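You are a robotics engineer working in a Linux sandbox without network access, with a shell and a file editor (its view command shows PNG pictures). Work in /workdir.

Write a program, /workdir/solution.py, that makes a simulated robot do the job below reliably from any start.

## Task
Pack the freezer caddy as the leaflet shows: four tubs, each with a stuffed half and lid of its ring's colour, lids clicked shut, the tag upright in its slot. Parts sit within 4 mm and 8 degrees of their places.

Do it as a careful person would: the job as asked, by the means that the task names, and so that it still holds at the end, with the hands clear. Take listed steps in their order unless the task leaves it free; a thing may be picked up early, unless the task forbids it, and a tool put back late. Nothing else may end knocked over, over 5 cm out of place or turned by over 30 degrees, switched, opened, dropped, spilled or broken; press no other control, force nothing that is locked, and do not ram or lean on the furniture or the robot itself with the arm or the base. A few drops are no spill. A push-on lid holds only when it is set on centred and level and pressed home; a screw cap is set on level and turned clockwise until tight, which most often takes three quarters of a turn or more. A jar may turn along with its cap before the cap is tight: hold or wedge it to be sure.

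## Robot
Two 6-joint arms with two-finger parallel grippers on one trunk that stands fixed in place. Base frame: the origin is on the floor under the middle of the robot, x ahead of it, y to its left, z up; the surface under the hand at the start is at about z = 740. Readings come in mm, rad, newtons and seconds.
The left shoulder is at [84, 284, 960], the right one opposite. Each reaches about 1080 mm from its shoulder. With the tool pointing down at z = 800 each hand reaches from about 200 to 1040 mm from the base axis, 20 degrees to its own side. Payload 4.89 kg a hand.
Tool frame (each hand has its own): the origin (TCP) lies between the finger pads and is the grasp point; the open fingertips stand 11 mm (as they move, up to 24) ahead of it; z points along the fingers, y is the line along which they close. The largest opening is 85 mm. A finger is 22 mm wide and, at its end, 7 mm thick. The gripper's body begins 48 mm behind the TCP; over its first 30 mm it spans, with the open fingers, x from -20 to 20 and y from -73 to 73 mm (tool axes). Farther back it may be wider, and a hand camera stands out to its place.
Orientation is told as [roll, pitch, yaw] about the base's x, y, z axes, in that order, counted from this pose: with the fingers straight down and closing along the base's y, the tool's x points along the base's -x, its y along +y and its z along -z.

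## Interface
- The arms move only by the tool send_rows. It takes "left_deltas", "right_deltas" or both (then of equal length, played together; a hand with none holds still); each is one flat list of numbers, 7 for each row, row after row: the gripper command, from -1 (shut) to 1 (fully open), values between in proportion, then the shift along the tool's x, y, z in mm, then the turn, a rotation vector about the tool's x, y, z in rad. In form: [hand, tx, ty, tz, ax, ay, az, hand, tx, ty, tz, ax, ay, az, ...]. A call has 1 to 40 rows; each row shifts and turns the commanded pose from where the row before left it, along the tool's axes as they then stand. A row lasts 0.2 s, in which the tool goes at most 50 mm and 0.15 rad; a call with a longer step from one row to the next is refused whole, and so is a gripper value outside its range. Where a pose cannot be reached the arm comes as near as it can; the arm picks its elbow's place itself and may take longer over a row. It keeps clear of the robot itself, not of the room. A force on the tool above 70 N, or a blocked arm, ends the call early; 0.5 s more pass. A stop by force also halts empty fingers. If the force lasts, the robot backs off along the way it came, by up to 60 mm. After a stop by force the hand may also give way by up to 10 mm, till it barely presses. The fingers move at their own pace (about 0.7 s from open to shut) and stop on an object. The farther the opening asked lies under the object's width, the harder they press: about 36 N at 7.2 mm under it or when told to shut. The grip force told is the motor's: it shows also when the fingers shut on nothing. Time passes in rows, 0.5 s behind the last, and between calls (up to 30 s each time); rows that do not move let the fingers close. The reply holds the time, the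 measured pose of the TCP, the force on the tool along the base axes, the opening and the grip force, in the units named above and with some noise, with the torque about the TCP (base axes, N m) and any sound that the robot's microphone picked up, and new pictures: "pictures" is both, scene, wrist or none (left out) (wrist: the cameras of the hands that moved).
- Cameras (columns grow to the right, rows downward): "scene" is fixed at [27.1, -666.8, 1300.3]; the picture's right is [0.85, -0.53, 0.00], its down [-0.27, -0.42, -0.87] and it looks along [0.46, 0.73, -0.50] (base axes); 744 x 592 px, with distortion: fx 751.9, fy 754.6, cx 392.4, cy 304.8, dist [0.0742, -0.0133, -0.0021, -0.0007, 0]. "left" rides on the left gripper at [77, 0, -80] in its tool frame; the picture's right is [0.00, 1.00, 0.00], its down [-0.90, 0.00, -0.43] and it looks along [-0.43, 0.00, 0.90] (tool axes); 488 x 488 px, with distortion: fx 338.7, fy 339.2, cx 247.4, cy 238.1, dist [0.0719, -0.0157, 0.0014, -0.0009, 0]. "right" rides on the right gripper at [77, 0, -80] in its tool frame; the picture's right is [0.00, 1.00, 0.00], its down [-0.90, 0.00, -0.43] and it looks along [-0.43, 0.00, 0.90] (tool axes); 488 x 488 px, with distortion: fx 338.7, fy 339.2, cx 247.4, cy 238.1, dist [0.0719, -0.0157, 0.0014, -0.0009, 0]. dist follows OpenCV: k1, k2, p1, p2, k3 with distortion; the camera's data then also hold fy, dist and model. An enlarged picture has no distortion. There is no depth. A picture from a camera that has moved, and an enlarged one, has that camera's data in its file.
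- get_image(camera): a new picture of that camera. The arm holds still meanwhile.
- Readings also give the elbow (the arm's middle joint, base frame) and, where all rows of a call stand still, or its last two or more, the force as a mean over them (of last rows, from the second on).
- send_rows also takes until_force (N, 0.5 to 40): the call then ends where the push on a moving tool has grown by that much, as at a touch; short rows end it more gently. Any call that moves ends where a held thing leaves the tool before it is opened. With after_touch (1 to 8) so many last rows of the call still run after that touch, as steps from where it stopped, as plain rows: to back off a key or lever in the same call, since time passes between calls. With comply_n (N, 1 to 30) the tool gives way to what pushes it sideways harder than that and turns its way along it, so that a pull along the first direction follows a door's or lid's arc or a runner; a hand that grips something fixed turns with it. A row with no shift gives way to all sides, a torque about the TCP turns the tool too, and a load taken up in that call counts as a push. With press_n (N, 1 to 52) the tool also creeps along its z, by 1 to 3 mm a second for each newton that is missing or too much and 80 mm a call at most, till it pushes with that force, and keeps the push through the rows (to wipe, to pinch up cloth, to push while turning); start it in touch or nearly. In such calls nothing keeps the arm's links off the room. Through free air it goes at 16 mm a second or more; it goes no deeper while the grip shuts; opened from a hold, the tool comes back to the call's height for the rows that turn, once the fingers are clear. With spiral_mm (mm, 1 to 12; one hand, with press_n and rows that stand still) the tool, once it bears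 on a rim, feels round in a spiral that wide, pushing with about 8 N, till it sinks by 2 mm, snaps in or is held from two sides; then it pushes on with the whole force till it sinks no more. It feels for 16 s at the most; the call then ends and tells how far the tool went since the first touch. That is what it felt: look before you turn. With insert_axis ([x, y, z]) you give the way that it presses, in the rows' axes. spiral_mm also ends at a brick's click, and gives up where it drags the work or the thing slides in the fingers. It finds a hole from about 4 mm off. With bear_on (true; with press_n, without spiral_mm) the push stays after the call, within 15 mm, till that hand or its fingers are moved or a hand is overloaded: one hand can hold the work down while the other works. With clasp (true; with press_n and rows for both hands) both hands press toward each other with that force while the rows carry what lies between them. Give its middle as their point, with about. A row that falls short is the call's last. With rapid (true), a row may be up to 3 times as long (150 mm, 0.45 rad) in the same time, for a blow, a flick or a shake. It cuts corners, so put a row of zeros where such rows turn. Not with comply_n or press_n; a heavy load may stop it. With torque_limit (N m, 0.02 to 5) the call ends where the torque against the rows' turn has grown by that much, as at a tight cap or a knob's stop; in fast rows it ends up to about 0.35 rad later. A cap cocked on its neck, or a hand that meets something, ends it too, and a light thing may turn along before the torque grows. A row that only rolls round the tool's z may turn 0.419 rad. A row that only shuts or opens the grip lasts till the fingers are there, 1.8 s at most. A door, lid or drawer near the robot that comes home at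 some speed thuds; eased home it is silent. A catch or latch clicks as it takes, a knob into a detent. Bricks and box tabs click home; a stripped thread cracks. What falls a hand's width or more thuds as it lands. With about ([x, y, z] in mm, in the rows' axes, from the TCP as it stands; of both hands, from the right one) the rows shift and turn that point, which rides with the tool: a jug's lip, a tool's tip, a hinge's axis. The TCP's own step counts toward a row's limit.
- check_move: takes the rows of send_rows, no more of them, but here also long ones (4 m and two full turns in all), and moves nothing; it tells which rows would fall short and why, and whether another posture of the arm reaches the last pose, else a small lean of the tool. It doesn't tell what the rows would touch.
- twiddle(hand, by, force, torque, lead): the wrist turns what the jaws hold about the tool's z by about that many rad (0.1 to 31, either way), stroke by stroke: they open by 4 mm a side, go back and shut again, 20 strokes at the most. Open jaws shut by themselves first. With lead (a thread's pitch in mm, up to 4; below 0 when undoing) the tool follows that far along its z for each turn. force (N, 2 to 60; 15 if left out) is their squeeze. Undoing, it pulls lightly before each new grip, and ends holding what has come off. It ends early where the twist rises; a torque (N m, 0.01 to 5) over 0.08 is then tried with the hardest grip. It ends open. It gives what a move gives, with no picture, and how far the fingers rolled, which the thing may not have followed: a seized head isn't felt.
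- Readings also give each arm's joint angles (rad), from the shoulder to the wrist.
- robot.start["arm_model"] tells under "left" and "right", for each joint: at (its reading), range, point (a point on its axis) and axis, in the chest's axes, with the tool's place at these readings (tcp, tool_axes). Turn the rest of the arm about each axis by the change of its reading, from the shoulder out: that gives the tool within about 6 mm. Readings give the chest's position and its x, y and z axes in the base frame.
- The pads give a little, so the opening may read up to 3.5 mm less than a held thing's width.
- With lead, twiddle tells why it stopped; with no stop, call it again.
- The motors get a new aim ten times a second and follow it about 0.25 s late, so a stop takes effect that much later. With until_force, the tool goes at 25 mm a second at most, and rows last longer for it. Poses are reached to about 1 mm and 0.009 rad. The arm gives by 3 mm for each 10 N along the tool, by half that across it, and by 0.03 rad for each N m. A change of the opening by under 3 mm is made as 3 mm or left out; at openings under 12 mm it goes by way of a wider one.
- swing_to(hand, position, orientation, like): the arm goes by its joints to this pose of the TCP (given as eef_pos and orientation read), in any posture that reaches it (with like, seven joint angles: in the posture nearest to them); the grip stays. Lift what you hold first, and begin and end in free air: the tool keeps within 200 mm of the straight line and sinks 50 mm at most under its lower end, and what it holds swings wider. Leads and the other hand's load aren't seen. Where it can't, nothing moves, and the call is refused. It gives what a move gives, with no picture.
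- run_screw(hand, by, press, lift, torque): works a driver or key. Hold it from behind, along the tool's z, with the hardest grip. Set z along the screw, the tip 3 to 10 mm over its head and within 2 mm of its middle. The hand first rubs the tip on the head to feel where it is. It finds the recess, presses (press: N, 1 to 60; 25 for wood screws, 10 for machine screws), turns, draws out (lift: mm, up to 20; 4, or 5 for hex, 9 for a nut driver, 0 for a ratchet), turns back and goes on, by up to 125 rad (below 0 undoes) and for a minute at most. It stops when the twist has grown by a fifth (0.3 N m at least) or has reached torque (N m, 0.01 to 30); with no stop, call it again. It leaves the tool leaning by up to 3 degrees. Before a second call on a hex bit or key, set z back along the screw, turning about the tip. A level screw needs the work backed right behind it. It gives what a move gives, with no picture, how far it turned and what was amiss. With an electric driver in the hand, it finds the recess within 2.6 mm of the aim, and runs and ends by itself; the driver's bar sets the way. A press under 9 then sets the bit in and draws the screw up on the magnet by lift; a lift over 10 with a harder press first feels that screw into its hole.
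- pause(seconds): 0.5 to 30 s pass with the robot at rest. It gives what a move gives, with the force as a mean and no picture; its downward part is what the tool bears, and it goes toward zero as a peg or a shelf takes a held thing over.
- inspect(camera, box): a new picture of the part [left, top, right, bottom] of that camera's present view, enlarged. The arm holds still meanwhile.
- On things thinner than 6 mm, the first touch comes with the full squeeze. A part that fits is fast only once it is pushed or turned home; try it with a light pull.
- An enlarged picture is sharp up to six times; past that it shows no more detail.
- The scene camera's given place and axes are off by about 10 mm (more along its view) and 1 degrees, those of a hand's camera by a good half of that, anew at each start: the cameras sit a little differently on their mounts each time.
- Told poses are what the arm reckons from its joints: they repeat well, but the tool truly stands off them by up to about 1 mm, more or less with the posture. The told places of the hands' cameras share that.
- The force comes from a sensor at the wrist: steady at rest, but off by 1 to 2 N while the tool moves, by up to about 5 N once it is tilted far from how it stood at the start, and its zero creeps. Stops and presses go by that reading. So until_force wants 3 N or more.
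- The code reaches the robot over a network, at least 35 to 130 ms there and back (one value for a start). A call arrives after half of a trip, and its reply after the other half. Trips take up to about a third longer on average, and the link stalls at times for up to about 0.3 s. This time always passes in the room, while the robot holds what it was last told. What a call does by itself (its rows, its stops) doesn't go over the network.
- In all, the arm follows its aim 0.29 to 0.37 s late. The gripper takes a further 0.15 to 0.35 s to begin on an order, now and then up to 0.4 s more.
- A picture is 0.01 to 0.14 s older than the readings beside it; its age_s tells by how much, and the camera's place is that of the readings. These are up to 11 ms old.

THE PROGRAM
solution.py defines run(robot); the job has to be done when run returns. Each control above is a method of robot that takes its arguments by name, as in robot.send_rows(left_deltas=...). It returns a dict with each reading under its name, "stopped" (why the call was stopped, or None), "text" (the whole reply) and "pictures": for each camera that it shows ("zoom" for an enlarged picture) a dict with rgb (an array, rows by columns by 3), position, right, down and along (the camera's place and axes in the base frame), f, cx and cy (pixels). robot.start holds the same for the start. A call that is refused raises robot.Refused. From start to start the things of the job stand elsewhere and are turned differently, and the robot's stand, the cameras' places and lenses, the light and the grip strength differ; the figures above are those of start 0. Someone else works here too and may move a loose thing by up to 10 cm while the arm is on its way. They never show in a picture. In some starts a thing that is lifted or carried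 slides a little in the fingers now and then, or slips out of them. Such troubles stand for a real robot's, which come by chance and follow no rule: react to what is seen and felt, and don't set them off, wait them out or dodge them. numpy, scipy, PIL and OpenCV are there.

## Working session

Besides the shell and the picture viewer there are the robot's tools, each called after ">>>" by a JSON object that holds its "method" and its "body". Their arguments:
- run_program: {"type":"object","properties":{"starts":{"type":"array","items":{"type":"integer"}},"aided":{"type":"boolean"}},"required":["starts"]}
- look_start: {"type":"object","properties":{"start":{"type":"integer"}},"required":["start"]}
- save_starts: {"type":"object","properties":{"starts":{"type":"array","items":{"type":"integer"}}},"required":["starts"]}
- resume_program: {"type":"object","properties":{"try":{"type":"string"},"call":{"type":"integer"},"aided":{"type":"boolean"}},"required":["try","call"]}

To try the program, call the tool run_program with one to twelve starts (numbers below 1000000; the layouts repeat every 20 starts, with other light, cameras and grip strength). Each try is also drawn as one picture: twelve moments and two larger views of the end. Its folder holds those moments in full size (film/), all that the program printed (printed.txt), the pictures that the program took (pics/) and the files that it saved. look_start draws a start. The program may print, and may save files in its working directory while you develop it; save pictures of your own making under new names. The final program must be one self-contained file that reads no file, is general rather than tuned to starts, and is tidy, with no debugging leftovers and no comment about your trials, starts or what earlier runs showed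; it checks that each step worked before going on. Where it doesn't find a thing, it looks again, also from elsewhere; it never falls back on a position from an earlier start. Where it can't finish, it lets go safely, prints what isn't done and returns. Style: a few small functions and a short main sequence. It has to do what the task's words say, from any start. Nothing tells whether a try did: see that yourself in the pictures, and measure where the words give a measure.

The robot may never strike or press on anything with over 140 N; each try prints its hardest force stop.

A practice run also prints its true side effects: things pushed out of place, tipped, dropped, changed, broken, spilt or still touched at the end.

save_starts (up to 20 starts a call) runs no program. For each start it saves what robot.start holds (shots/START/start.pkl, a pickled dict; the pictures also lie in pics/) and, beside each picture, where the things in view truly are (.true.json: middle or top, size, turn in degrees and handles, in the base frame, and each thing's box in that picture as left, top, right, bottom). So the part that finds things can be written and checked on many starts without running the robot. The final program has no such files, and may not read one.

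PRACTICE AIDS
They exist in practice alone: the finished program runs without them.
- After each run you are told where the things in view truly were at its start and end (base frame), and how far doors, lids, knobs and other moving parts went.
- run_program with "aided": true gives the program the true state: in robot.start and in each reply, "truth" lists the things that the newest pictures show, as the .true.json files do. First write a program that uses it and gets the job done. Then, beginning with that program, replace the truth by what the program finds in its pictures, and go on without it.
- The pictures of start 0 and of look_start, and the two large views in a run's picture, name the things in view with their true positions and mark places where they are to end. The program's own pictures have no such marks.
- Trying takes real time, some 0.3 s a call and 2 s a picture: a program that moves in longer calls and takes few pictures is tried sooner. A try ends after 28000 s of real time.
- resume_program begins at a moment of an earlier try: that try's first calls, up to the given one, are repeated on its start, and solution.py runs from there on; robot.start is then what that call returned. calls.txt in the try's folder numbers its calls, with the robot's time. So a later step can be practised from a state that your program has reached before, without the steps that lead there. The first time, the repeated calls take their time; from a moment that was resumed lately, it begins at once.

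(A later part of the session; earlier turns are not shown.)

View /workdir/my/m1.png

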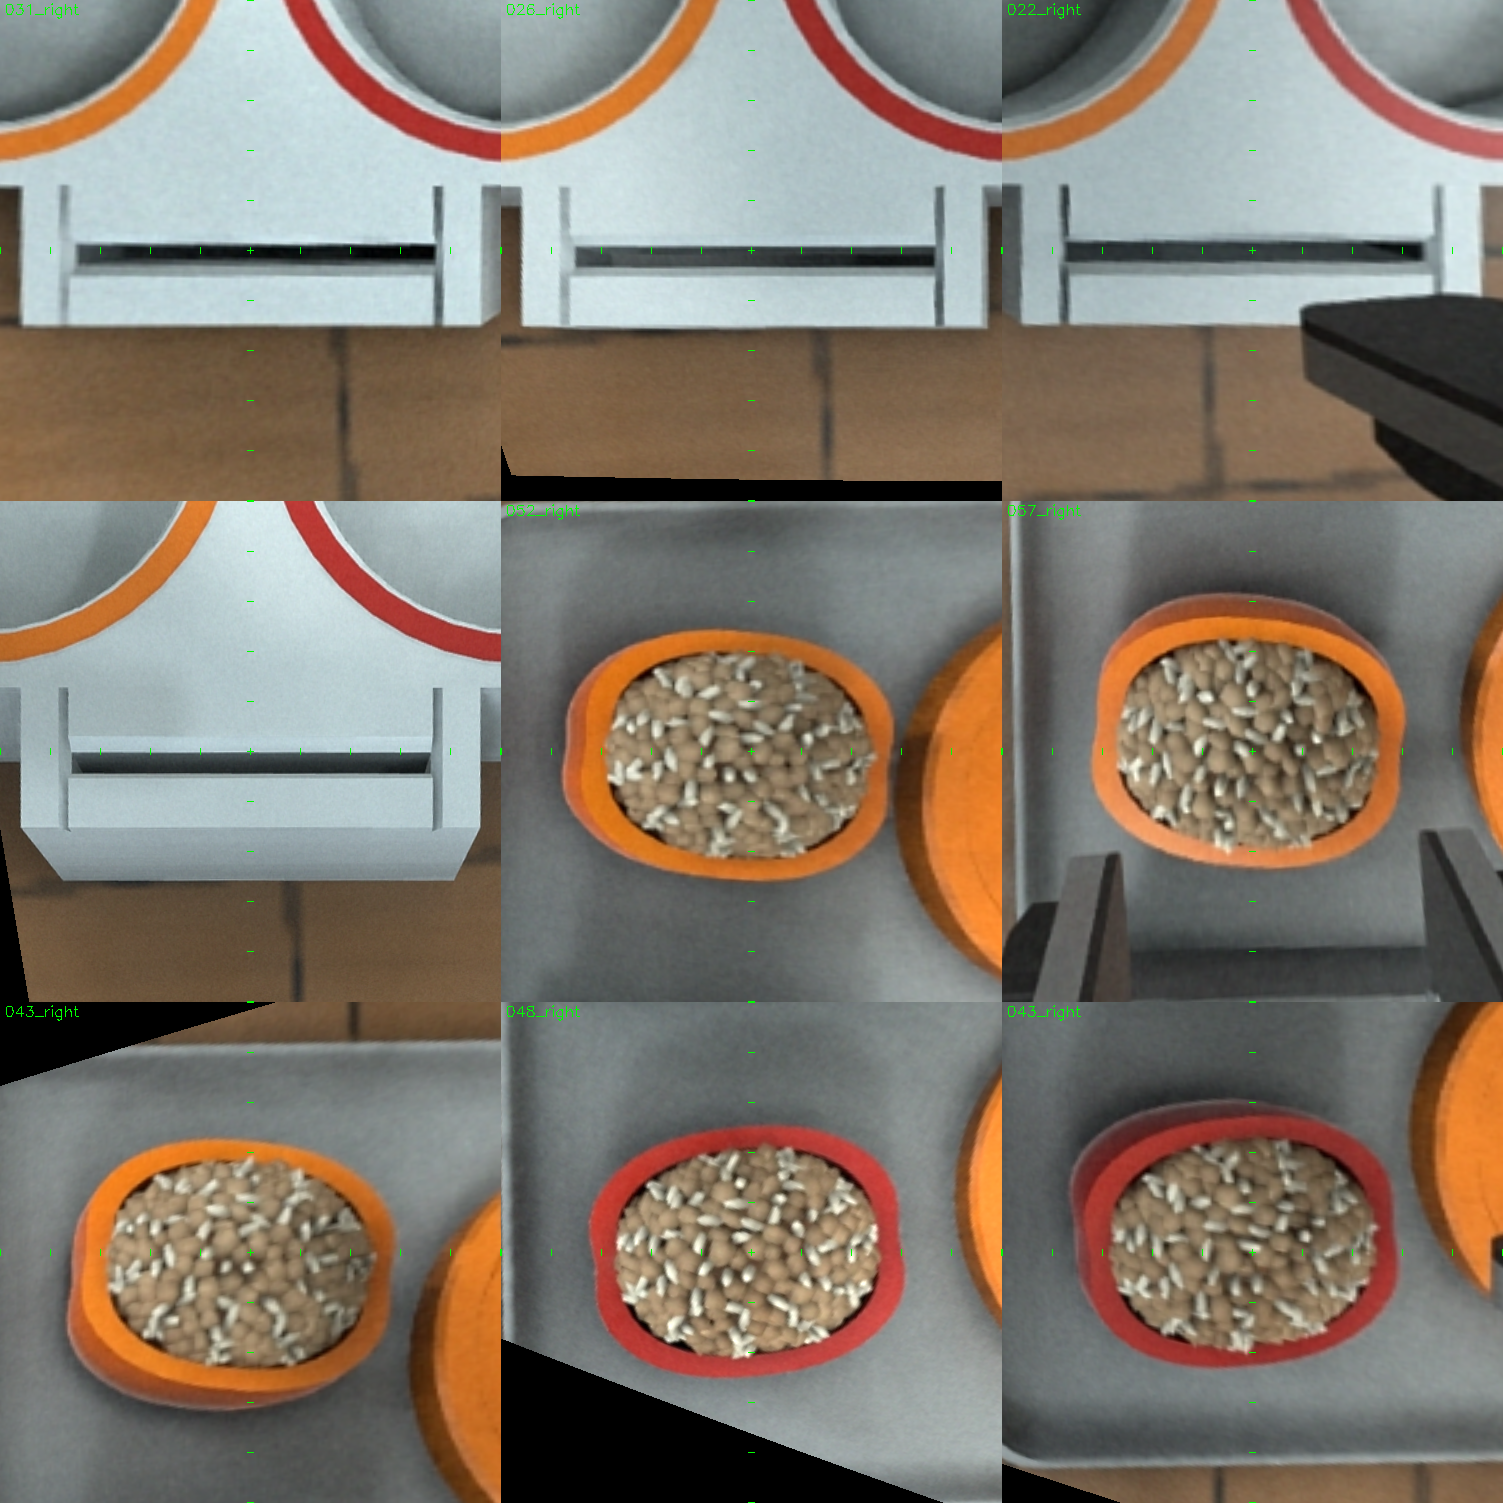

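View /workdir/my/m2.png

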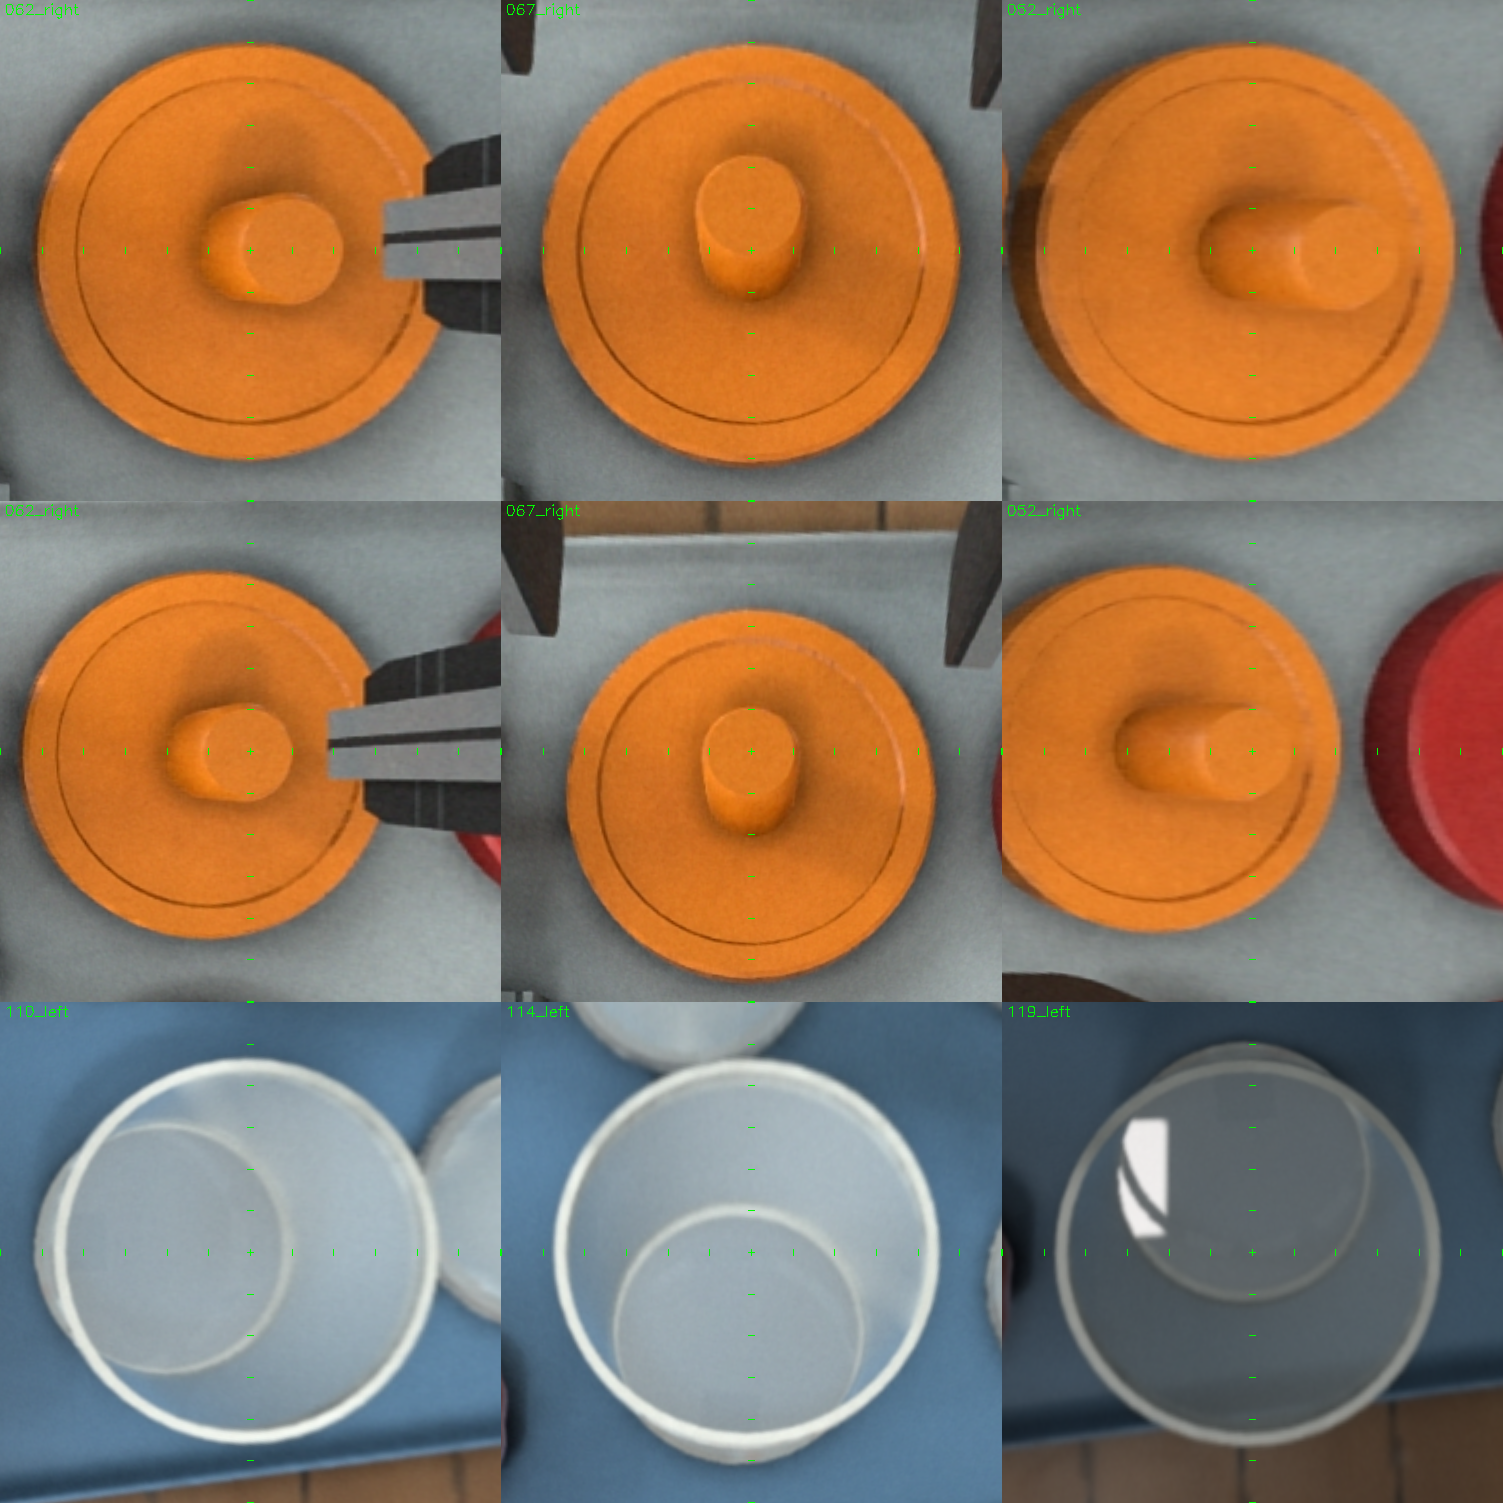

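```bash
cd /workdir; cat > mot0.py <<'EOF'
import numpy as np, pickle, cv2
from scipy.spatial.transform import Rotation as Rot
R0=np.diag([-1.,1,-1])
def rot(rpy): return Rot.from_euler('xyz',rpy).as_matrix()@R0
def tip(w): return 24-57*(1-np.sqrt(1-((w/2-5)/57)**2))
def wrap(a,p=2*np.pi): return (a+p/2)%p-p/2
class Arm:
    def __init__(s,robot,h):
        s.r=robot;s.h=h;s.s=robot.start;s.sync();s.w=85
    def sync(s): s.p=np.array(s.s[s.h+'_eef_pos']);s.R=rot(s.s[s.h+'_orientation'])
    @property
    def pos(s): return np.array(s.s[s.h+'_eef_pos'])
    def show(s,tag=''):
        r=s.s;h=s.h
        extra=[l for l in r['text'].split('\n') if not l.startswith(('left','right','chest','time'))]
        print(h[0],tag,r['time_s'],r[h+'_eef_pos'],'err',np.round(s.pos-s.p,1),r[h+'_orientation'],'F',r[h+'_ft_force'],'T',r[h+'_torque'],'op',r[h+'_opening'],r[h+'_grip_force'],r['stopped'] or '',extra or '')
    def go(s,p=None,yaw=None,w=None,step=45,still=0,tag='',**k):
        p=s.p if p is None else np.array(p,float); R=s.R if yaw is None else rot([0,0,yaw])
        if w is not None: s.w=w
        g=float(np.clip(s.w/42.5-1,-1,1))
        rv=Rot.from_matrix(s.R.T@R).as_rotvec()
        n=int(max(1,np.ceil(np.linalg.norm(p-s.p)/step),np.ceil(np.linalg.norm(rv)/0.14)))
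        out=[];Q=s.R
        for i in range(n):
            out+=[g]+list(Q.T@(p-s.p)/n)+list(rv/n); Q=Q@Rot.from_rotvec(rv/n).as_matrix()
        out+=[g,0,0,0,0,0,0]*still
        s.s=s.r.send_rows(**{s.h+'_deltas':[float(x) for x in out]},**k)
        s.p=p;s.R=R; s.show(tag)
        if s.s['stopped'] or 'press_n' in k: s.sync()
        return s.s
    def z(s,z,**k): return s.go([s.p[0],s.p[1],z],**k)
EOF
cp mot0.py solution.py; cat >> solution.py <<'EOF'
def run(robot):
    L,R=Arm(robot,'left'),Arm(robot,'right')
    T={}
    for t in robot.start['truth']: T.setdefault(t['name'],[]).append(t)
    def truth(name=''):
        r=robot.get_image(camera='scene')
        print('   TRUTH',[(t['name'],t['centre'],t['yaw'],t['tilt']) for t in r['truth'] if name in t['name']])
    cy=np.radians(-90.5); Cm=np.array([[np.cos(cy),-np.sin(cy)],[np.sin(cy),np.cos(cy)]]); c=np.array([499.1,123.75])
    loc=lambda x,y: c+Cm@[x,y]
    L.go([480,500,1000],0); R.go([480,-200,1000],0)
    # tag
    t=T['freezer tag'][0]; y=np.radians(t['yaw'])
    R.go([*t['centre'][:2],860],y,w=25); R.z(801,until_force=8,step=10); R.go(w=0,still=1,pictures='wrist'); R.z(830,step=10); R.z(880,pictures='wrist'); truth('tag')
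    s=loc(0,-125); R.go([*s,880],cy+np.pi,pictures='wrist'); R.z(830,still=1,pictures='wrist'); truth('tag')
    R.z(790,until_force=6,step=5,tag='insert'); R.go(still=2); truth('tag'); R.go(w=20,still=1); R.z(880,pictures='wrist'); truth('tag')
    R.go([480,-200,1000],0)
    W=[(-55,54,'red'),(55,54,'orange'),(-55,-54,'orange'),(55,-54,'red')]
    for t,w in zip(T['freezer tub'],W):
        side=np.sign(w[0])*-1
        yaw=0
        off=np.array([0,side*44.0])
        L.go([*(t['centre'][:2]+off),880],yaw,w=24); L.z(798,until_force=8,step=10); L.go(w=0,still=1,pictures='wrist'); L.z(880,step=20,pictures='wrist'); truth('freezer tub')
        L.go([*(loc(*w[:2])+off),880],yaw); L.z(830,still=1,pictures='wrist');truth('freezer tub'); L.z(790,until_force=6,step=5,tag='insert'); L.go(still=2); L.go(w=16,still=1); L.z(880,pictures='wrist'); truth('freezer tub')
    L.go([480,500,1000],0)
    halves=[(k.split()[0],t) for k in T if 'half' in k for t in T[k]]
    for w in W:
        A=L if w[0]<0 else R
        t=[t for k,t in halves if k==w[2] and (t['centre'][1]>c[1])==(A is L)][0]
        A.go([*t['centre'][:2],880],np.radians(t['yaw']),w=70); A.z(780,until_force=8,step=10); A.go(w=54,still=1); A.go(w=49,still=2,pictures='wrist'); A.z(880,step=20,pictures='wrist'); truth('half')
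        A.go([*loc(*w[:2]),880],cy+np.pi if A is R else cy); A.z(845,still=1,pictures='both'); A.z(775,until_force=4,step=5,tag='insert',pictures='both'); A.go(still=2); A.go(w=57,still=1); A.z(880,pictures='wrist',step=20); truth('')
        A.go([480,500 if A is L else -200,1000],0)
    lids=[(k.split()[0],t) for k in T if 'tub lid' in k for t in T[k]]
    for w in W:
        i=[i for i,(k,t) in enumerate(lids) if k==w[2]][0]; t=lids.pop(i)[1]
        R.go([*t['centre'][:2],860],0,w=50); R.z(780,until_force=8,step=10); R.go(w=0,still=1,pictures='wrist'); R.z(880,step=20,pictures='wrist'); truth('tub lid')
        R.go([*loc(*w[:2]),880],0); R.z(845,still=1,pictures='wrist'); R.z(810,until_force=4,step=5,tag='touch'); R.go(still=2)
        for k in range(9):
            R.z(R.p[2]-2,still=2,tag='push')
            if abs(R.s['right_ft_force'][2])>40: break
        R.go(w=45,still=1); R.z(880,pictures='wrist'); truth('tub lid')
    R.go([480,-200,1000],0)
EOF
```

```text
(no output)
```

>>> {"method": "run_program", "body": {"starts": [2], "aided": true}}

```text
start 2: the program ran to its end; ended at 335 s after 212 calls; force stops 0; side effects: tub is still touched; picture: runs/006_start2/film.png
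truly, at the start (base frame, mm): freezer caddy middle [486.0, 124.0, 753.0], turned -91.0 degrees; freezer tub middle [556.0, 533.0, 770.0], turned -83.0 degrees; red stuffed half middle [332.0, 520.0, 763.0], turned 15.0 degrees; freezer tub middle [572.0, 410.0, 770.0], turned -83.0 degrees; orange stuffed half middle [380.0, -114.0, 763.0], turned -5.0 degrees; freezer tub middle [437.0, 517.0, 770.0], turned -83.0 degrees; orange stuffed half middle [352.0, 365.0, 763.0], turned -2.0 degrees; freezer tub middle [453.0, 394.0, 770.0], turned -83.0 degrees; red stuffed half middle [382.0, -263.0, 763.0], turned 6.0 degrees; freezer tag middle [385.0, -188.0, 772.0], turned 1.0 degrees; red tub lid middle [604.0, -123.0, 759.0], turned -89.0 degrees; orange tub lid middle [484.0, -125.0, 759.0], turned -89.0 degrees; orange tub lid middle [486.0, -249.0, 759.0], turned -89.0 degrees; red tub lid middle [606.0, -247.0, 759.0], turned -89.0 degrees; grey lid tray middle [497.0, -187.0, 749.0], turned -89.0 degrees; blue tub tray middle [457.0, 457.0, 746.0], turned -83.0 degrees
truly, at the end (base frame, mm): freezer caddy middle [486.0, 124.0, 753.0], turned -90.0 degrees; freezer tub middle [348.0, 367.0, 809.0], turned 5.0 degrees; red stuffed half middle [483.0, 500.0, 982.0], turned 1.0 degrees; freezer tub middle [375.0, -280.0, 788.0], turned -170.0 degrees; orange stuffed half middle [507.0, -201.0, 778.0], turned -6.0 degrees; freezer tub middle [481.0, 500.0, 984.0], turned 6.0 degrees; orange stuffed half middle [352.0, 365.0, 763.0], turned -2.0 degrees; freezer tub middle [508.0, -187.0, 780.0], turned -173.0 degrees; red stuffed half middle [393.0, -234.0, 763.0], turned 4.0 degrees; freezer tag middle [375.0, 125.0, 776.0], turned 90.0 degrees; red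 tub lid middle [554.0, 179.0, 781.0], turned -89.0 degrees; orange tub lid middle [484.0, -125.0, 759.0], turned -89.0 degrees; orange tub lid middle [486.0, -249.0, 759.0], turned -89.0 degrees; red tub lid middle [444.0, 69.0, 781.0], turned -89.0 degrees; grey lid tray middle [497.0, -187.0, 749.0], turned -89.0 degrees; blue tub tray middle [457.0, 457.0, 746.0], turned -83.0 degrees
lid', [554.0, 179.0, 781.0], -89.0, 0), ('orange tub lid', [484.0, -125.0, 759.0], -89.0, 0), ('orange tub lid', [486.0, -249.0, 759.0], -89.0, 0), ('red tub lid', [606.0, -247.0, 859.0], -89.0, 0)]
r  312.3 [443.4, 69.2, 879.2] err [-1.2 -0.  -0.8] [0.002, 0.002, 0.0] F [-0.4, -0.1, -0.5] T [0.01, -0.07, 0.02] op 24.0 37.4  
r  313.4 [444.0, 69.2, 844.3] err [-0.6 -0.  -0.7] [0.002, 0.002, 0.0] F [-0.7, -0.1, -0.1] T [0.0, -0.09, 0.03] op 24.0 37.4  
r touch 315.5 [443.9, 69.5, 809.3] err [-0.7  0.3 -0.7] [0.002, 0.002, 0.0] F [-0.2, 0.1, -0.9] T [-0.03, -0.04, 0.02] op 24.0 37.9  
r  316.8 [443.9, 69.5, 809.3] err [-0.7  0.3 -0.7] [0.002, 0.002, 0.0] F [-0.4, 0.4, -0.6] T [-0.05, -0.05, 0.03] op 24.0 37.9  
r push 318.1 [444.0, 69.6, 807.2] err [-0.6  0.4 -0.8] [0.002, 0.002, 0.0] F [-0.5, 0.3, -0.7] T [-0.07, -0.08, 0.02] op 24.0 37.6  
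r push 319.5 [444.0, 69.6, 805.1] err [-0.6  0.4 -0.9] [0.002, 0.002, 0.0] F [-0.8, 0.1, -0.2] T [-0.03, -0.12, 0.01] op 24.0 37.7  
r push 320.8 [443.9, 69.5, 802.8] err [-0.7  0.3 -1.2] [0.002, 0.002, 0.0] F [-0.2, -0.1, -0.1] T [0.0, -0.04, 0.03] op 24.0 37.4  
r push 322.1 [444.6, 68.6, 801.7] err [-0.  -0.6 -0.3] [0.002, 0.002, 0.0] F [-1.1, -0.5, 4.4] T [-0.16, 0.01, 0.05] op 24.0 37.3  
r push 323.4 [444.3, 69.1, 801.8] err [-0.3 -0.1  1.8] [0.002, 0.0, 0.0] F [-0.7, -1.6, 7.0] T [-0.12, 0.09, 0.06] op 24.0 38.1  
r push 324.7 [444.1, 69.1, 801.8] err [-0.5 -0.1  3.8] [0.001, -0.001, 0.0] F [0.0, -0.8, 11.2] T [-0.2, 0.05, 0.0] op 24.0 38.0  
r push 326.0 [444.2, 69.2, 801.8] err [-0.4 -0.   5.8] [0.001, 0.0, 0.0] F [-2.8, -2.5, 15.6] T [-0.22, 0.09, -0.01] op 24.0 37.6  
r push 327.3 [444.2, 69.2, 801.8] err [-0.4 -0.   7.8] [0.001, 0.0, 0.0] F [-4.2, -4.0, 19.9] T [-0.09, -0.04, 0.05] op 24.0 37.9  
r push 328.6 [444.2, 69.2, 801.8] err [-0.4 -0.   9.8] [0.001, 0.0, 0.0] F [-4.3, -4.1, 23.8] T [-0.19, 0.08, 0.0] op 24.0 37.3  
r  331.2 [444.2, 69.2, 801.7] err [-0.4 -0.   9.7] [0.001, 0.0, 0.0] F [-0.3, 0.2, 0.1] T [-0.04, -0.05, 0.02] op 45.6 0.0  
r  332.3 [443.7, 69.3, 879.2] err [-0.9  0.1 -0.8] [0.001, 0.0, 0.0] F [-0.4, 0.4, -0.2] T [-0.07, -0.04, 0.01] op 45.6 0.0  
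   TRUTH [('red tub lid', [554.0, 179.0, 781.0], -89.0, 0), ('orange tub lid', [484.0, -125.0, 759.0], -89.0, 0), ('orange tub lid', [486.0, -249.0, 759.0], -89.0, 0), ('red tub lid', [444.0, 69.0, 781.0], -89.0, 0)]
r  334.5 [480.0, -199.9, 999.2] err [ 0.   0.1 -0.8] [0.0, 0.002, 0.0] F [-0.8, 0.0, -0.1] T [-0.03, -0.09, 0.02] op 45.6 0.1
```

```bash
cd /workdir; cut -c1-260 runs/006_start2/printed.txt | sed 's/freezer //g' | head -100
```

```text
l  1.3 [479.7, 500.4, 999.7] err [-0.3  0.4 -0.3] [-0.002, -0.001, 0.0] F [0.2, 0.0, 0.4] T [0.0, 0.03, 0.02] op 85.2 0.0  
r  3.0 [479.4, -200.2, 999.5] err [-0.6 -0.2 -0.5] [0.002, -0.002, 0.0] F [0.3, 0.3, 0.5] T [-0.04, 0.03, -0.01] op 85.2 0.1  
r  5.2 [384.7, -188.2, 860.0] err [-0.3 -0.2  0. ] [-0.002, 0.004, 0.017] F [0.0, 0.1, 0.1] T [0.0, 0.0, 0.0] op 25.2 0.1  
r  8.2 [385.1, -188.1, 801.7] err [ 0.1 -0.1  0.7] [-0.002, 0.004, 0.017] F [-0.3, 0.2, 0.4] T [-0.04, -0.04, 0.01] op 25.2 0.1  
r  9.9 [385.1, -188.1, 801.6] err [ 0.1 -0.1  0.6] [-0.002, 0.004, 0.017] F [0.0, 0.3, 0.7] T [-0.06, 0.0, 0.01] op 2.9 32.6  
r  11.3 [384.5, -188.3, 830.3] err [-0.5 -0.3  0.3] [-0.002, 0.004, 0.017] F [-0.3, 0.1, -0.1] T [-0.02, -0.04, -0.02] op 2.9 32.8  
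r  12.4 [384.9, -188.3, 880.3] err [-0.1 -0.3  0.3] [-0.002, 0.004, 0.017] F [0.1, 0.2, 0.4] T [-0.03, 0.01, -0.01] op 2.9 33.1  
   TRUTH [('tag', [385.0, -188.0, 851.0], 1.0, 0)]
r  15.6 [374.1, 124.6, 879.9] err [-0.  -0.2 -0.1] [0.003, -0.002, 1.558] F [-0.4, -0.2, 0.0] T [0.03, -0.06, 0.0] op 2.9 33.3  
r  16.9 [374.4, 124.6, 830.5] err [ 0.3 -0.2  0.5] [0.003, -0.002, 1.557] F [-0.3, 0.2, 0.7] T [-0.03, -0.04, 0.01] op 2.9 32.8  
   TRUTH [('tag', [375.0, 124.0, 801.0], 89.0, 0)]
r insert 19.0 [374.5, 124.8, 805.7] err [ 0.4 -0.  15.7] [0.003, 0.0, 1.557] F [0.1, 0.3, 1.5] T [-0.08, 0.0, 0.0] op 2.9 33.0 stopped in row 7 (right hand): the force on the tool changed by as much as was asked; the commanded pose now lies on the row's line, 
r  20.3 [374.5, 124.8, 805.8] err [0.  0.  0.1] [0.003, 0.0, 1.557] F [-0.2, 0.0, 0.5] T [-0.06, -0.01, 0.0] op 2.9 32.8  
   TRUTH [('tag', [375.0, 125.0, 776.0], 89.0, 0)]
r  21.9 [374.5, 124.8, 805.8] err [0.  0.  0.1] [0.003, 0.0, 1.566] F [-0.3, 0.1, -0.1] T [-0.02, -0.06, 0.0] op 19.9 0.0  
r  23.0 [373.7, 124.6, 879.4] err [-0.8 -0.2 -0.6] [0.003, -0.002, 1.566] F [0.2, 0.2, -0.2] T [-0.02, 0.03, -0.02] op 19.9 0.0  
   TRUTH [('tag', [374.0, 125.0, 776.0], 90.0, 0)]
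r  26.2 [480.3, -199.7, 999.4] err [ 0.3  0.3 -0.6] [0.0, 0.0, 0.002] F [-0.5, 0.4, -0.3] T [-0.08, -0.07, -0.01] op 19.9 0.1  
l  28.4 [556.3, 576.7, 879.7] err [ 0.3 -0.3 -0.3] [0.0, -0.001, -0.002] F [0.4, -0.9, -0.2] T [0.12, 0.06, 0.0] op 24.0 0.0  
l  32.3 [556.1, 576.6, 798.3] err [ 0.1 -0.4  0.3] [0.0, -0.001, -0.002] F [0.5, -0.7, 0.5] T [0.09, 0.09, 0.02] op 24.0 0.1  
l  33.8 [556.2, 576.1, 800.6] err [ 0.2 -0.9  2.6] [-0.021, 0.0, -0.005] F [-0.9, -3.2, 6.0] T [-0.62, 0.17, -0.11] op 4.8 34.5  
l  35.5 [555.4, 577.0, 880.1] err [-0.6  0.   0.1] [0.0, 0.0, -0.002] F [0.4, -0.3, -0.9] T [0.04, 0.06, -0.02] op 4.1 34.0  
   TRUTH [('tub', [555.0, 536.0, 848.0], -83.0, 6), ('tub', [572.0, 410.0, 770.0], -83.0, 0), ('tub', [437.0, 517.0, 770.0], -83.0, 0), ('tub', [453.0, 394.0, 770.0], -83.0, 0)]
l  37.9 [553.0, 222.5, 879.7] err [-0.6  0.2 -0.3] [0.0, 0.0, -0.002] F [0.6, -0.6, 0.1] T [0.08, 0.1, 0.01] op 4.1 34.5  
l  39.2 [552.9, 222.8, 829.7] err [-0.7  0.5 -0.3] [0.0, -0.002, -0.002] F [0.5, 0.0, 0.1] T [0.0, 0.08, 0.03] op 4.1 34.0  
   TRUTH [('tub', [552.0, 182.0, 797.0], -83.0, 6), ('tub', [572.0, 410.0, 770.0], -83.0, 0), ('tub', [437.0, 517.0, 770.0], -83.0, 0), ('tub', [453.0, 394.0, 770.0], -83.0, 0)]
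l insert 41.3 [553.7, 221.5, 805.8] err [ 0.1 -0.8 15.8] [-0.002, -0.002, -0.002] F [0.8, -1.0, 1.4] T [-0.06, 0.12, 0.0] op 4.1 34.0 stopped in row 7 (left hand): the force on the tool changed by as much as was asked; the commanded pose now lies on the row's 
l  42.6 [553.6, 221.6, 805.9] err [-0.1  0.1  0.1] [-0.005, -0.003, -0.002] F [1.5, -3.4, 0.7] T [-0.08, 0.05, 0.01] op 4.1 33.6  
l  44.1 [553.5, 222.4, 806.0] err [-0.2  0.9  0.2] [0.004, 0.0, -0.002] F [0.6, 0.0, 0.0] T [-0.01, 0.09, 0.0] op 16.1 0.1  
l  45.3 [553.3, 222.5, 879.6] err [-0.4  1.  -0.4] [0.004, 0.0, 0.0] F [0.8, 0.0, -0.5] T [0.0, 0.12, -0.01] op 16.1 0.1  
   TRUTH [('tub', [553.0, 181.0, 771.0], -84.0, 0), ('tub', [572.0, 410.0, 770.0], -83.0, 0), ('tub', [437.0, 517.0, 770.0], -83.0, 0), ('tub', [453.0, 394.0, 770.0], -83.0, 0)]
l  46.8 [571.4, 366.9, 880.2] err [-0.6  0.9  0.2] [0.0, 0.0, -0.002] F [0.5, -1.3, 0.5] T [0.17, 0.06, 0.0] op 24.0 0.1  
l  50.8 [571.5, 366.7, 798.0] err [-0.5  0.7  0. ] [0.003, 0.0, 0.0] F [0.3, -0.1, 0.3] T [0.0, 0.05, 0.02] op 24.0 0.1  
l  52.5 [572.0, 367.4, 800.8] err [0.  1.4 2.8] [0.023, -0.003, 0.0] F [0.3, 2.3, 6.1] T [0.54, -0.01, 0.0] op 4.8 34.5  
l  54.2 [571.4, 366.9, 880.0] err [-0.6  0.9  0. ] [0.002, 0.0, 0.0] F [1.2, -0.2, 0.3] T [0.03, 0.17, -0.01] op 4.1 34.3  
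   TRUTH [('tub', [553.0, 181.0, 771.0], -84.0, 0), ('tub', [572.0, 408.0, 848.0], -83.0, 5), ('tub', [437.0, 517.0, 770.0], -83.0, 0), ('tub', [453.0, 394.0, 770.0], -83.0, 0)]
l  56.6 [552.6, 24.7, 879.5] err [-0.   0.4 -0.5] [0.003, 0.0, 0.0] F [-0.1, 0.9, -0.5] T [-0.15, -0.01, 0.0] op 4.1 34.0  
l  57.9 [552.9, 25.6, 829.4] err [ 0.3  1.3 -0.6] [0.003, 0.0, -0.002] F [0.1, -0.1, 0.3] T [-0.01, 0.01, 0.02] op 4.1 34.2  
   TRUTH [('tub', [553.0, 181.0, 771.0], -84.0, 0), ('tub', [554.0, 66.0, 798.0], -83.0, 6), ('tub', [437.0, 517.0, 770.0], -83.0, 0), ('tub', [453.0, 394.0, 770.0], -83.0, 0)]
l insert 60.0 [552.8, 25.8, 805.1] err [ 0.2  1.5 15.1] [0.007, 0.0, -0.001] F [1.0, 0.4, 1.2] T [0.17, 0.12, -0.01] op 4.3 34.1 stopped in row 8 (left hand): the force on the tool changed by as much as was asked; the commanded pose now lies on the row's line,
l  61.4 [553.0, 25.8, 805.4] err [0.2 0.  0.3] [0.007, 0.0, -0.001] F [0.9, 1.1, 0.8] T [0.16, 0.11, -0.01] op 4.1 34.4  
l  62.9 [552.5, 25.3, 805.1] err [-0.3 -0.5  0. ] [0.0, 0.005, 0.001] F [0.7, 0.0, 0.4] T [0.0, 0.11, 0.01] op 16.1 0.1  
l  64.0 [552.5, 25.4, 879.3] err [-0.3 -0.4 -0.7] [0.0, 0.003, 0.001] F [0.6, 0.5, 0.3] T [-0.08, 0.09, -0.01] op 16.1 0.0  
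   TRUTH [('tub', [553.0, 181.0, 771.0], -84.0, 0), ('tub', [554.0, 67.0, 771.0], -84.0, 0), ('tub', [437.0, 517.0, 770.0], -83.0, 0), ('tub', [453.0, 394.0, 770.0], -83.0, 0)]
l  67.5 [436.5, 561.2, 877.2] err [-0.5  0.2 -2.8] [-0.005, 0.002, 0.0] F [0.7, -0.9, 0.1] T [0.12, 0.1, 0.0] op 24.0 0.0  
l  71.4 [436.2, 560.8, 795.6] err [-0.8 -0.2 -2.4] [-0.007, 0.002, 0.0] F [0.4, 0.0, 1.0] T [-0.01, 0.06, 0.02] op 24.0 0.1  
l  73.1 [436.1, 560.1, 798.1] err [-0.9 -0.9  0.1] [-0.03, 0.002, -0.002] F [0.1, -2.2, 7.8] T [-0.66, 0.12, -0.03] op 4.8 35.0  
l  74.9 [436.1, 561.1, 877.0] err [-0.9  0.1 -3. ] [-0.007, 0.002, 0.0] F [0.3, -0.4, -0.5] T [0.06, 0.05, 0.0] op 4.3 34.8  
   TRUTH [('tub', [553.0, 181.0, 771.0], -84.0, 0), ('tub', [554.0, 67.0, 771.0], -84.0, 0), ('tub', [435.0, 520.0, 848.0], -85.0, 5), ('tub', [453.0, 394.0, 770.0], -83.0, 0)]
l  77.2 [445.4, 223.7, 879.0] err [-0.2  0.5 -1. ] [-0.007, 0.002, -0.002] F [0.3, 0.0, -0.2] T [0.0, 0.06, 0.01] op 4.3 34.6  
l  78.6 [445.8, 223.5, 828.8] err [ 0.2  0.3 -1.2] [-0.007, 0.002, 0.0] F [0.2, 0.2, 0.6] T [-0.03, 0.03, 0.02] op 4.3 33.9  
   TRUTH [('tub', [553.0, 181.0, 771.0], -84.0, 0), ('tub', [554.0, 67.0, 771.0], -84.0, 0), ('tub', [445.0, 182.0, 800.0], -85.0, 5), ('tub', [453.0, 394.0, 770.0], -83.0, 0)]
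l insert 80.8 [446.4, 222.8, 802.4] err [ 0.8 -0.4 12.4] [-0.01, 0.0, -0.004] F [-0.3, -2.4, 1.2] T [-0.05, 0.0, -0.01] op 4.3 34.0 stopped in row 8 (left hand): the force on the tool changed by as much as was asked; the commanded pose now lies on the row's li
l  82.1 [446.3, 222.8, 802.6] err [-0.1  0.   0.2] [-0.01, 0.0, -0.002] F [-0.4, -3.0, 1.2] T [-0.08, -0.03, 0.0] op 4.3 34.0  
l  83.6 [446.1, 223.7, 802.6] err [-0.3  0.9  0.2] [-0.004, 0.004, -0.002] F [0.5, -0.4, 0.2] T [0.05, 0.07, -0.01] op 16.1 0.0  
l  84.8 [445.3, 222.3, 879.3] err [-1.1 -0.5 -0.7] [-0.004, 0.002, -0.002] F [0.5, 0.0, -0.1] T [0.0, 0.09, -0.01] op 16.1 0.1  
   TRUTH [('tub', [553.0, 181.0, 771.0], -84.0, 0), ('tub', [554.0, 67.0, 771.0], -84.0, 0), ('tub', [445.0, 182.0, 771.0], -85.0, 0), ('tub', [453.0, 394.0, 770.0], -83.0, 0)]
l  86.1 [451.5, 350.2, 879.9] err [-1.5  0.2 -0.1] [0.003, 0.0, 0.005] F [1.1, -0.1, 0.5] T [0.01, 0.16, 0.02] op 24.0 0.1  
l  90.2 [451.4, 350.1, 799.0] err [-1.6  0.1  1. ] [0.003, 0.003, 0.005] F [0.5, 0.3, 1.2] T [-0.06, 0.07, 0.02] op 24.0 0.0  
l  91.7 [451.9, 351.0, 801.4] err [-1.1  1.   3.4] [0.023, 0.0, 0.005] F [0.7, -0.3, 7.1] T [0.69, 0.01, -0.01] op 4.8 34.5  
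l  93.4 [451.0, 350.3, 880.3] err [-2.   0.3  0.3] [0.004, 0.003, 0.005] F [0.7, 0.7, -0.6] T [-0.11, 0.11, -0.01] op 4.1 33.6  
   TRUTH [('tub', [553.0, 181.0, 771.0], -84.0, 0), ('tub', [554.0, 67.0, 771.0], -84.0, 0), ('tub', [445.0, 182.0, 771.0], -85.0, 0), ('tub', [451.0, 391.0, 848.0], -81.0, 5)]
l  95.8 [444.6, 25.2, 878.6] err [-0.  -0.  -1.4] [0.004, 0.003, 0.005] F [0.3, 0.6, -0.1] T [-0.12, 0.05, 0.01] op 4.1 33.6  
l  97.1 [444.7, 25.3, 828.6] err [ 0.1  0.1 -1.4] [0.004, 0.003, 0.005] F [0.2, -0.6, 0.5] T [0.07, 0.03, 0.02] op 4.1 33.9  
   TRUTH [('tub', [553.0, 181.0, 771.0], -84.0, 0), ('tub', [554.0, 67.0, 771.0], -84.0, 0), ('tub', [445.0, 182.0, 771.0], -85.0, 0), ('tub', [445.0, 66.0, 796.0], -81.0, 5)]
l insert 98.7 [445.5, 26.7, 814.9] err [ 0.9  1.5 24.9] [0.007, 0.004, 0.005] F [-1.3, 2.2, -0.2] T [0.04, -0.03, 0.01] op 4.1 33.8 stopped in row 5 (left hand): the force on the tool changed by as much as was asked; the commanded pose now lies on the row's li
l  100.0 [445.3, 26.3, 814.9] err [-0.2 -0.4  0. ] [0.014, 0.002, 0.005] F [0.1, 3.6, 0.6] T [0.15, -0.09, 0.0] op 4.1 34.1  
l  101.5 [445.2, 25.2, 815.1] err [-0.3 -1.5  0.2] [0.005, -0.002, 0.005] F [-0.2, -0.1, -0.1] T [0.01, -0.02, 0.01] op 16.1 0.1  
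l  102.7 [445.1, 25.6, 879.9] err [-0.4 -1.1 -0.1] [0.005, -0.003, 0.005] F [-0.1, -0.4, 0.3] T [0.04, 0.0, 0.0] op 16.1 0.0  
   TRUTH [('tub', [553.0, 181.0, 771.0], -84.0, 0), ('tub', [554.0, 67.0, 771.0], -84.0, 0), ('tub', [445.0, 182.0, 771.0], -85.0, 0), ('tub', [446.0, 68.0, 771.0], -81.0, 0)]
l  105.8 [479.4, 499.7, 999.1] err [-0.6 -0.3 -0.9] [0.0, -0.004, -0.003] F [-0.2, -0.1, 0.6] T [0.0, -0.05, 0.0] op 16.1 0.1  
l  107.5 [331.5, 518.7, 879.0] err [-0.5 -1.3 -1. ] [-0.007, -0.002, 0.26] F [0.2, 0.1, 0.0] T [-0.01, 0.03, 0.03] op 70.8 0.0  
l  112.2 [331.5, 518.9, 779.6] err [-0.5 -1.1 -0.4] [-0.007, 0.0, 0.26] F [0.7, -0.6, 0.8] T [0.07, 0.1, 0.02] op 70.8 0.0  
l  113.7 [331.5, 518.9, 779.6] err [-0.5 -1.1 -0.4] [-0.007, 0.0, 0.26] F [0.7, -0.7, 1.0] T [0.09, 0.09, 0.03] op 54.7 0.1  
l  115.4 [331.5, 518.9, 779.9] err [-0.5 -1.1 -0.1] [-0.007, 0.0, 0.26] F [0.7, -0.6, 1.7] T [0.08, 0.11, 0.02] op 50.4 4.1  
l  117.2 [331.3, 518.6, 878.9] err [-0.7 -1.4 -1.1] [-0.007, 0.0, 0.26] F [0.2, 0.0, -0.4] T [-0.02, 0.03, 0.0] op 50.4 4.1  
   TRUTH [('red stuffed half', [331.0, 519.0, 863.0], 15.0, 0), ('orange stuffed half', [380.0, -114.0, 763.0], -5.0, 0), ('orange stuffed half', [352.0, 365.0, 763.0], -2.0, 0), ('red stuffed half', [382.0, -263.0, 763.0], 6.0, 0)]
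l  120.8 [552.9, 176.9, 880.2] err [-0.7 -1.4  0.2] [-0.003, -0.002, -1.581] F [0.5, 0.2, -0.5] T [-0.06, 0.08, 0.01] op 50.4 4.5  
l  122.0 [552.8, 176.7, 845.4] err [-0.8 -1.6  0.4] [-0.002, -0.004, -1.58] F [0.6, 0.6, 0.5] T [-0.09, 0.1, 0.02] op 50.4 4.4  
l insert 125.4 [553.4, 176.6, 784.2] err [-0.2 -1.7  9.2] [-0.003, -0.004, -1.58] F [0.5, 0.1, -0.7] T [-0.02, 0.07, 0.0] op 50.4 4.2 stopped in row 14 (left hand): the force on the tool changed by as much as was asked; the commanded pose now lies on the row's
l  126.8 [553.3, 176.7, 784.8] err [-0.1  0.1  0.6] [-0.002, -0.004, -1.58] F [0.4, 0.0, -0.8] T [-0.01, 0.05, 0.0] op 50.4 4.0  
l  128.3 [553.3, 176.7, 784.5] err [-0.1  0.1  0.3] [-0.002, -0.004, -1.58] F [0.5, 0.1, -0.9] T [-0.01, 0.07, 0.01] op 56.4 0.1  
l  130.0 [552.5, 176.5, 880.6] err [-0.9 -0.1  0.6] [-0.002, -0.004, -1.58] F [0.8, 0.2, -1.3] T [-0.04, 0.12, -0.01] op 56.4 0.2  
   TRUTH [('caddy', [486.0, 124.0, 753.0], -90.0, 0), ('tub', [552.0, 181.0, 867.0], -84.0, 1), ('red stuffed half', [553.0, 176.0, 865.0], -90.0, 1), ('tub', [554.0, 67.0, 771.0], -84.0, 0), ('orange stuffed half', [380.0, -114.0, 763.
l  133.2 [478.8, 500.4, 1000.3] err [-1.2  0.4  0.3] [0.003, -0.009, -0.003] F [0.2, -0.5, -1.0] T [0.06, 0.02, 0.01] op 56.4 0.0  
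r  134.7 [379.8, -114.4, 879.9] err [-0.2 -0.4 -0.1] [-0.005, 0.002, -0.084] F [-0.2, 0.3, 0.1] T [-0.04, -0.02, 0.01] op 70.3 0.3  
r  139.4 [379.3, -114.6, 779.2] err [-0.7 -0.6 -0.8] [-0.003, 0.003, -0.084] F [0.5, 0.1, 0.4] T [-0.02, 0.07, 0.02] op 70.3 0.1  
r  140.9 [379.3, -114.6, 779.2] err [-0.7 -0.6 -0.8] [-0.003, 0.003, -0.084] F [0.2, 0.2, 0.3] T [-0.04, 0.03, 0.03] op 54.5 0.0  
r  142.9 [379.3, -114.6, 779.6] err [-0.7 -0.6 -0.4] [-0.003, 0.003, -0.084] F [0.2, 0.5, 0.3] T [-0.08, 0.04, 0.02] op 55.7 1.7 stopped in row 3 (right hand): the held thing left the tool; the commanded pose is now the measured one ['stopped in row 3 (right h
r  144.9 [378.9, -114.8, 879.4] err [-0.4 -0.2 -0.6] [-0.003, 0.003, -0.084] F [0.1, -0.3, -1.5] T [0.02, 0.03, -0.01] op 50.4 3.7  
   TRUTH [('red stuffed half', [479.0, 500.0, 984.0], 0.0, 1), ('orange stuffed half', [379.0, -115.0, 864.0], -5.0, 0), ('orange stuffed half', [352.0, 365.0, 763.0], -2.0, 0), ('red stuffed half', [382.0, -263.0, 763.0], 6.0, 0)]
r  148.2 [552.4, 68.2, 879.3] err [-0.2 -0.1 -0.7] [0.0, 0.002, 1.564] F [-0.7, -0.3, -0.9] T [0.03, -0.12, 0.01] op 50.4 3.7  
r  149.4 [552.1, 68.4, 844.3] err [-0.5  0.1 -0.7] [-0.001, 0.002, 1.562] F [0.1, 0.0, -0.9] T [-0.01, 0.01, 0.03] op 50.4 3.7  
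r insert 152.8 [552.7, 68.3, 783.7] err [0.1 0.  8.7] [-0.001, 0.002, 1.562] F [-0.3, 0.0, -0.8] T [0.0, -0.04, 0.02] op 50.4 3.4 stopped in row 14 (right hand): the force on the tool changed by as much as was asked; the commanded pose now lies on the row's li
r  154.1 [552.6, 68.4, 784.4] err [-0.1  0.1  0.7] [-0.001, 0.002, 1.562] F [0.0, 0.0, -0.2] T [0.0, 0.0, 0.02] op 50.4 3.2  
r  155.6 [552.7, 68.5, 784.2] err [0.  0.2 0.5] [-0.001, 0.002, 1.562] F [-0.3, 0.3, -0.5] T [-0.06, -0.05, 0.02] op 56.4 0.1  
r  157.4 [552.2, 68.2, 880.9] err [-0.5 -0.1  0.9] [-0.001, 0.002, 1.562] F [-0.1, -0.1, -1.1] T [0.0, -0.02, 0.0] op 56.4 0.1  
   TRUTH [('caddy', [486.0, 124.0, 753.0], -90.0, 0), ('tub', [475.0, 500.0, 986.0], 6.0, 1), ('red stuffed half', [480.0, 500.0, 984.0], 0.0, 1), ('tub', [553.0, 67.0, 868.0], -83.0, 0), ('orange stuffed half', [552.0, 68.0, 866.0], 90
r  160.5 [479.8, -199.9, 1000.5] err [-0.2  0.1  0.5] [0.005, 0.0, 0.002] F [0.4, 0.1, -1.1] T [-0.03, 0.05, 0.0] op 56.4 0.0  
l  162.3 [351.2, 366.7, 877.5] err [-0.8  1.7 -2.5] [0.005, -0.012, -0.04] F [1.0, 0.3, -0.5] T [-0.05, 0.15, 0.02] op 57.6 0.2  
```

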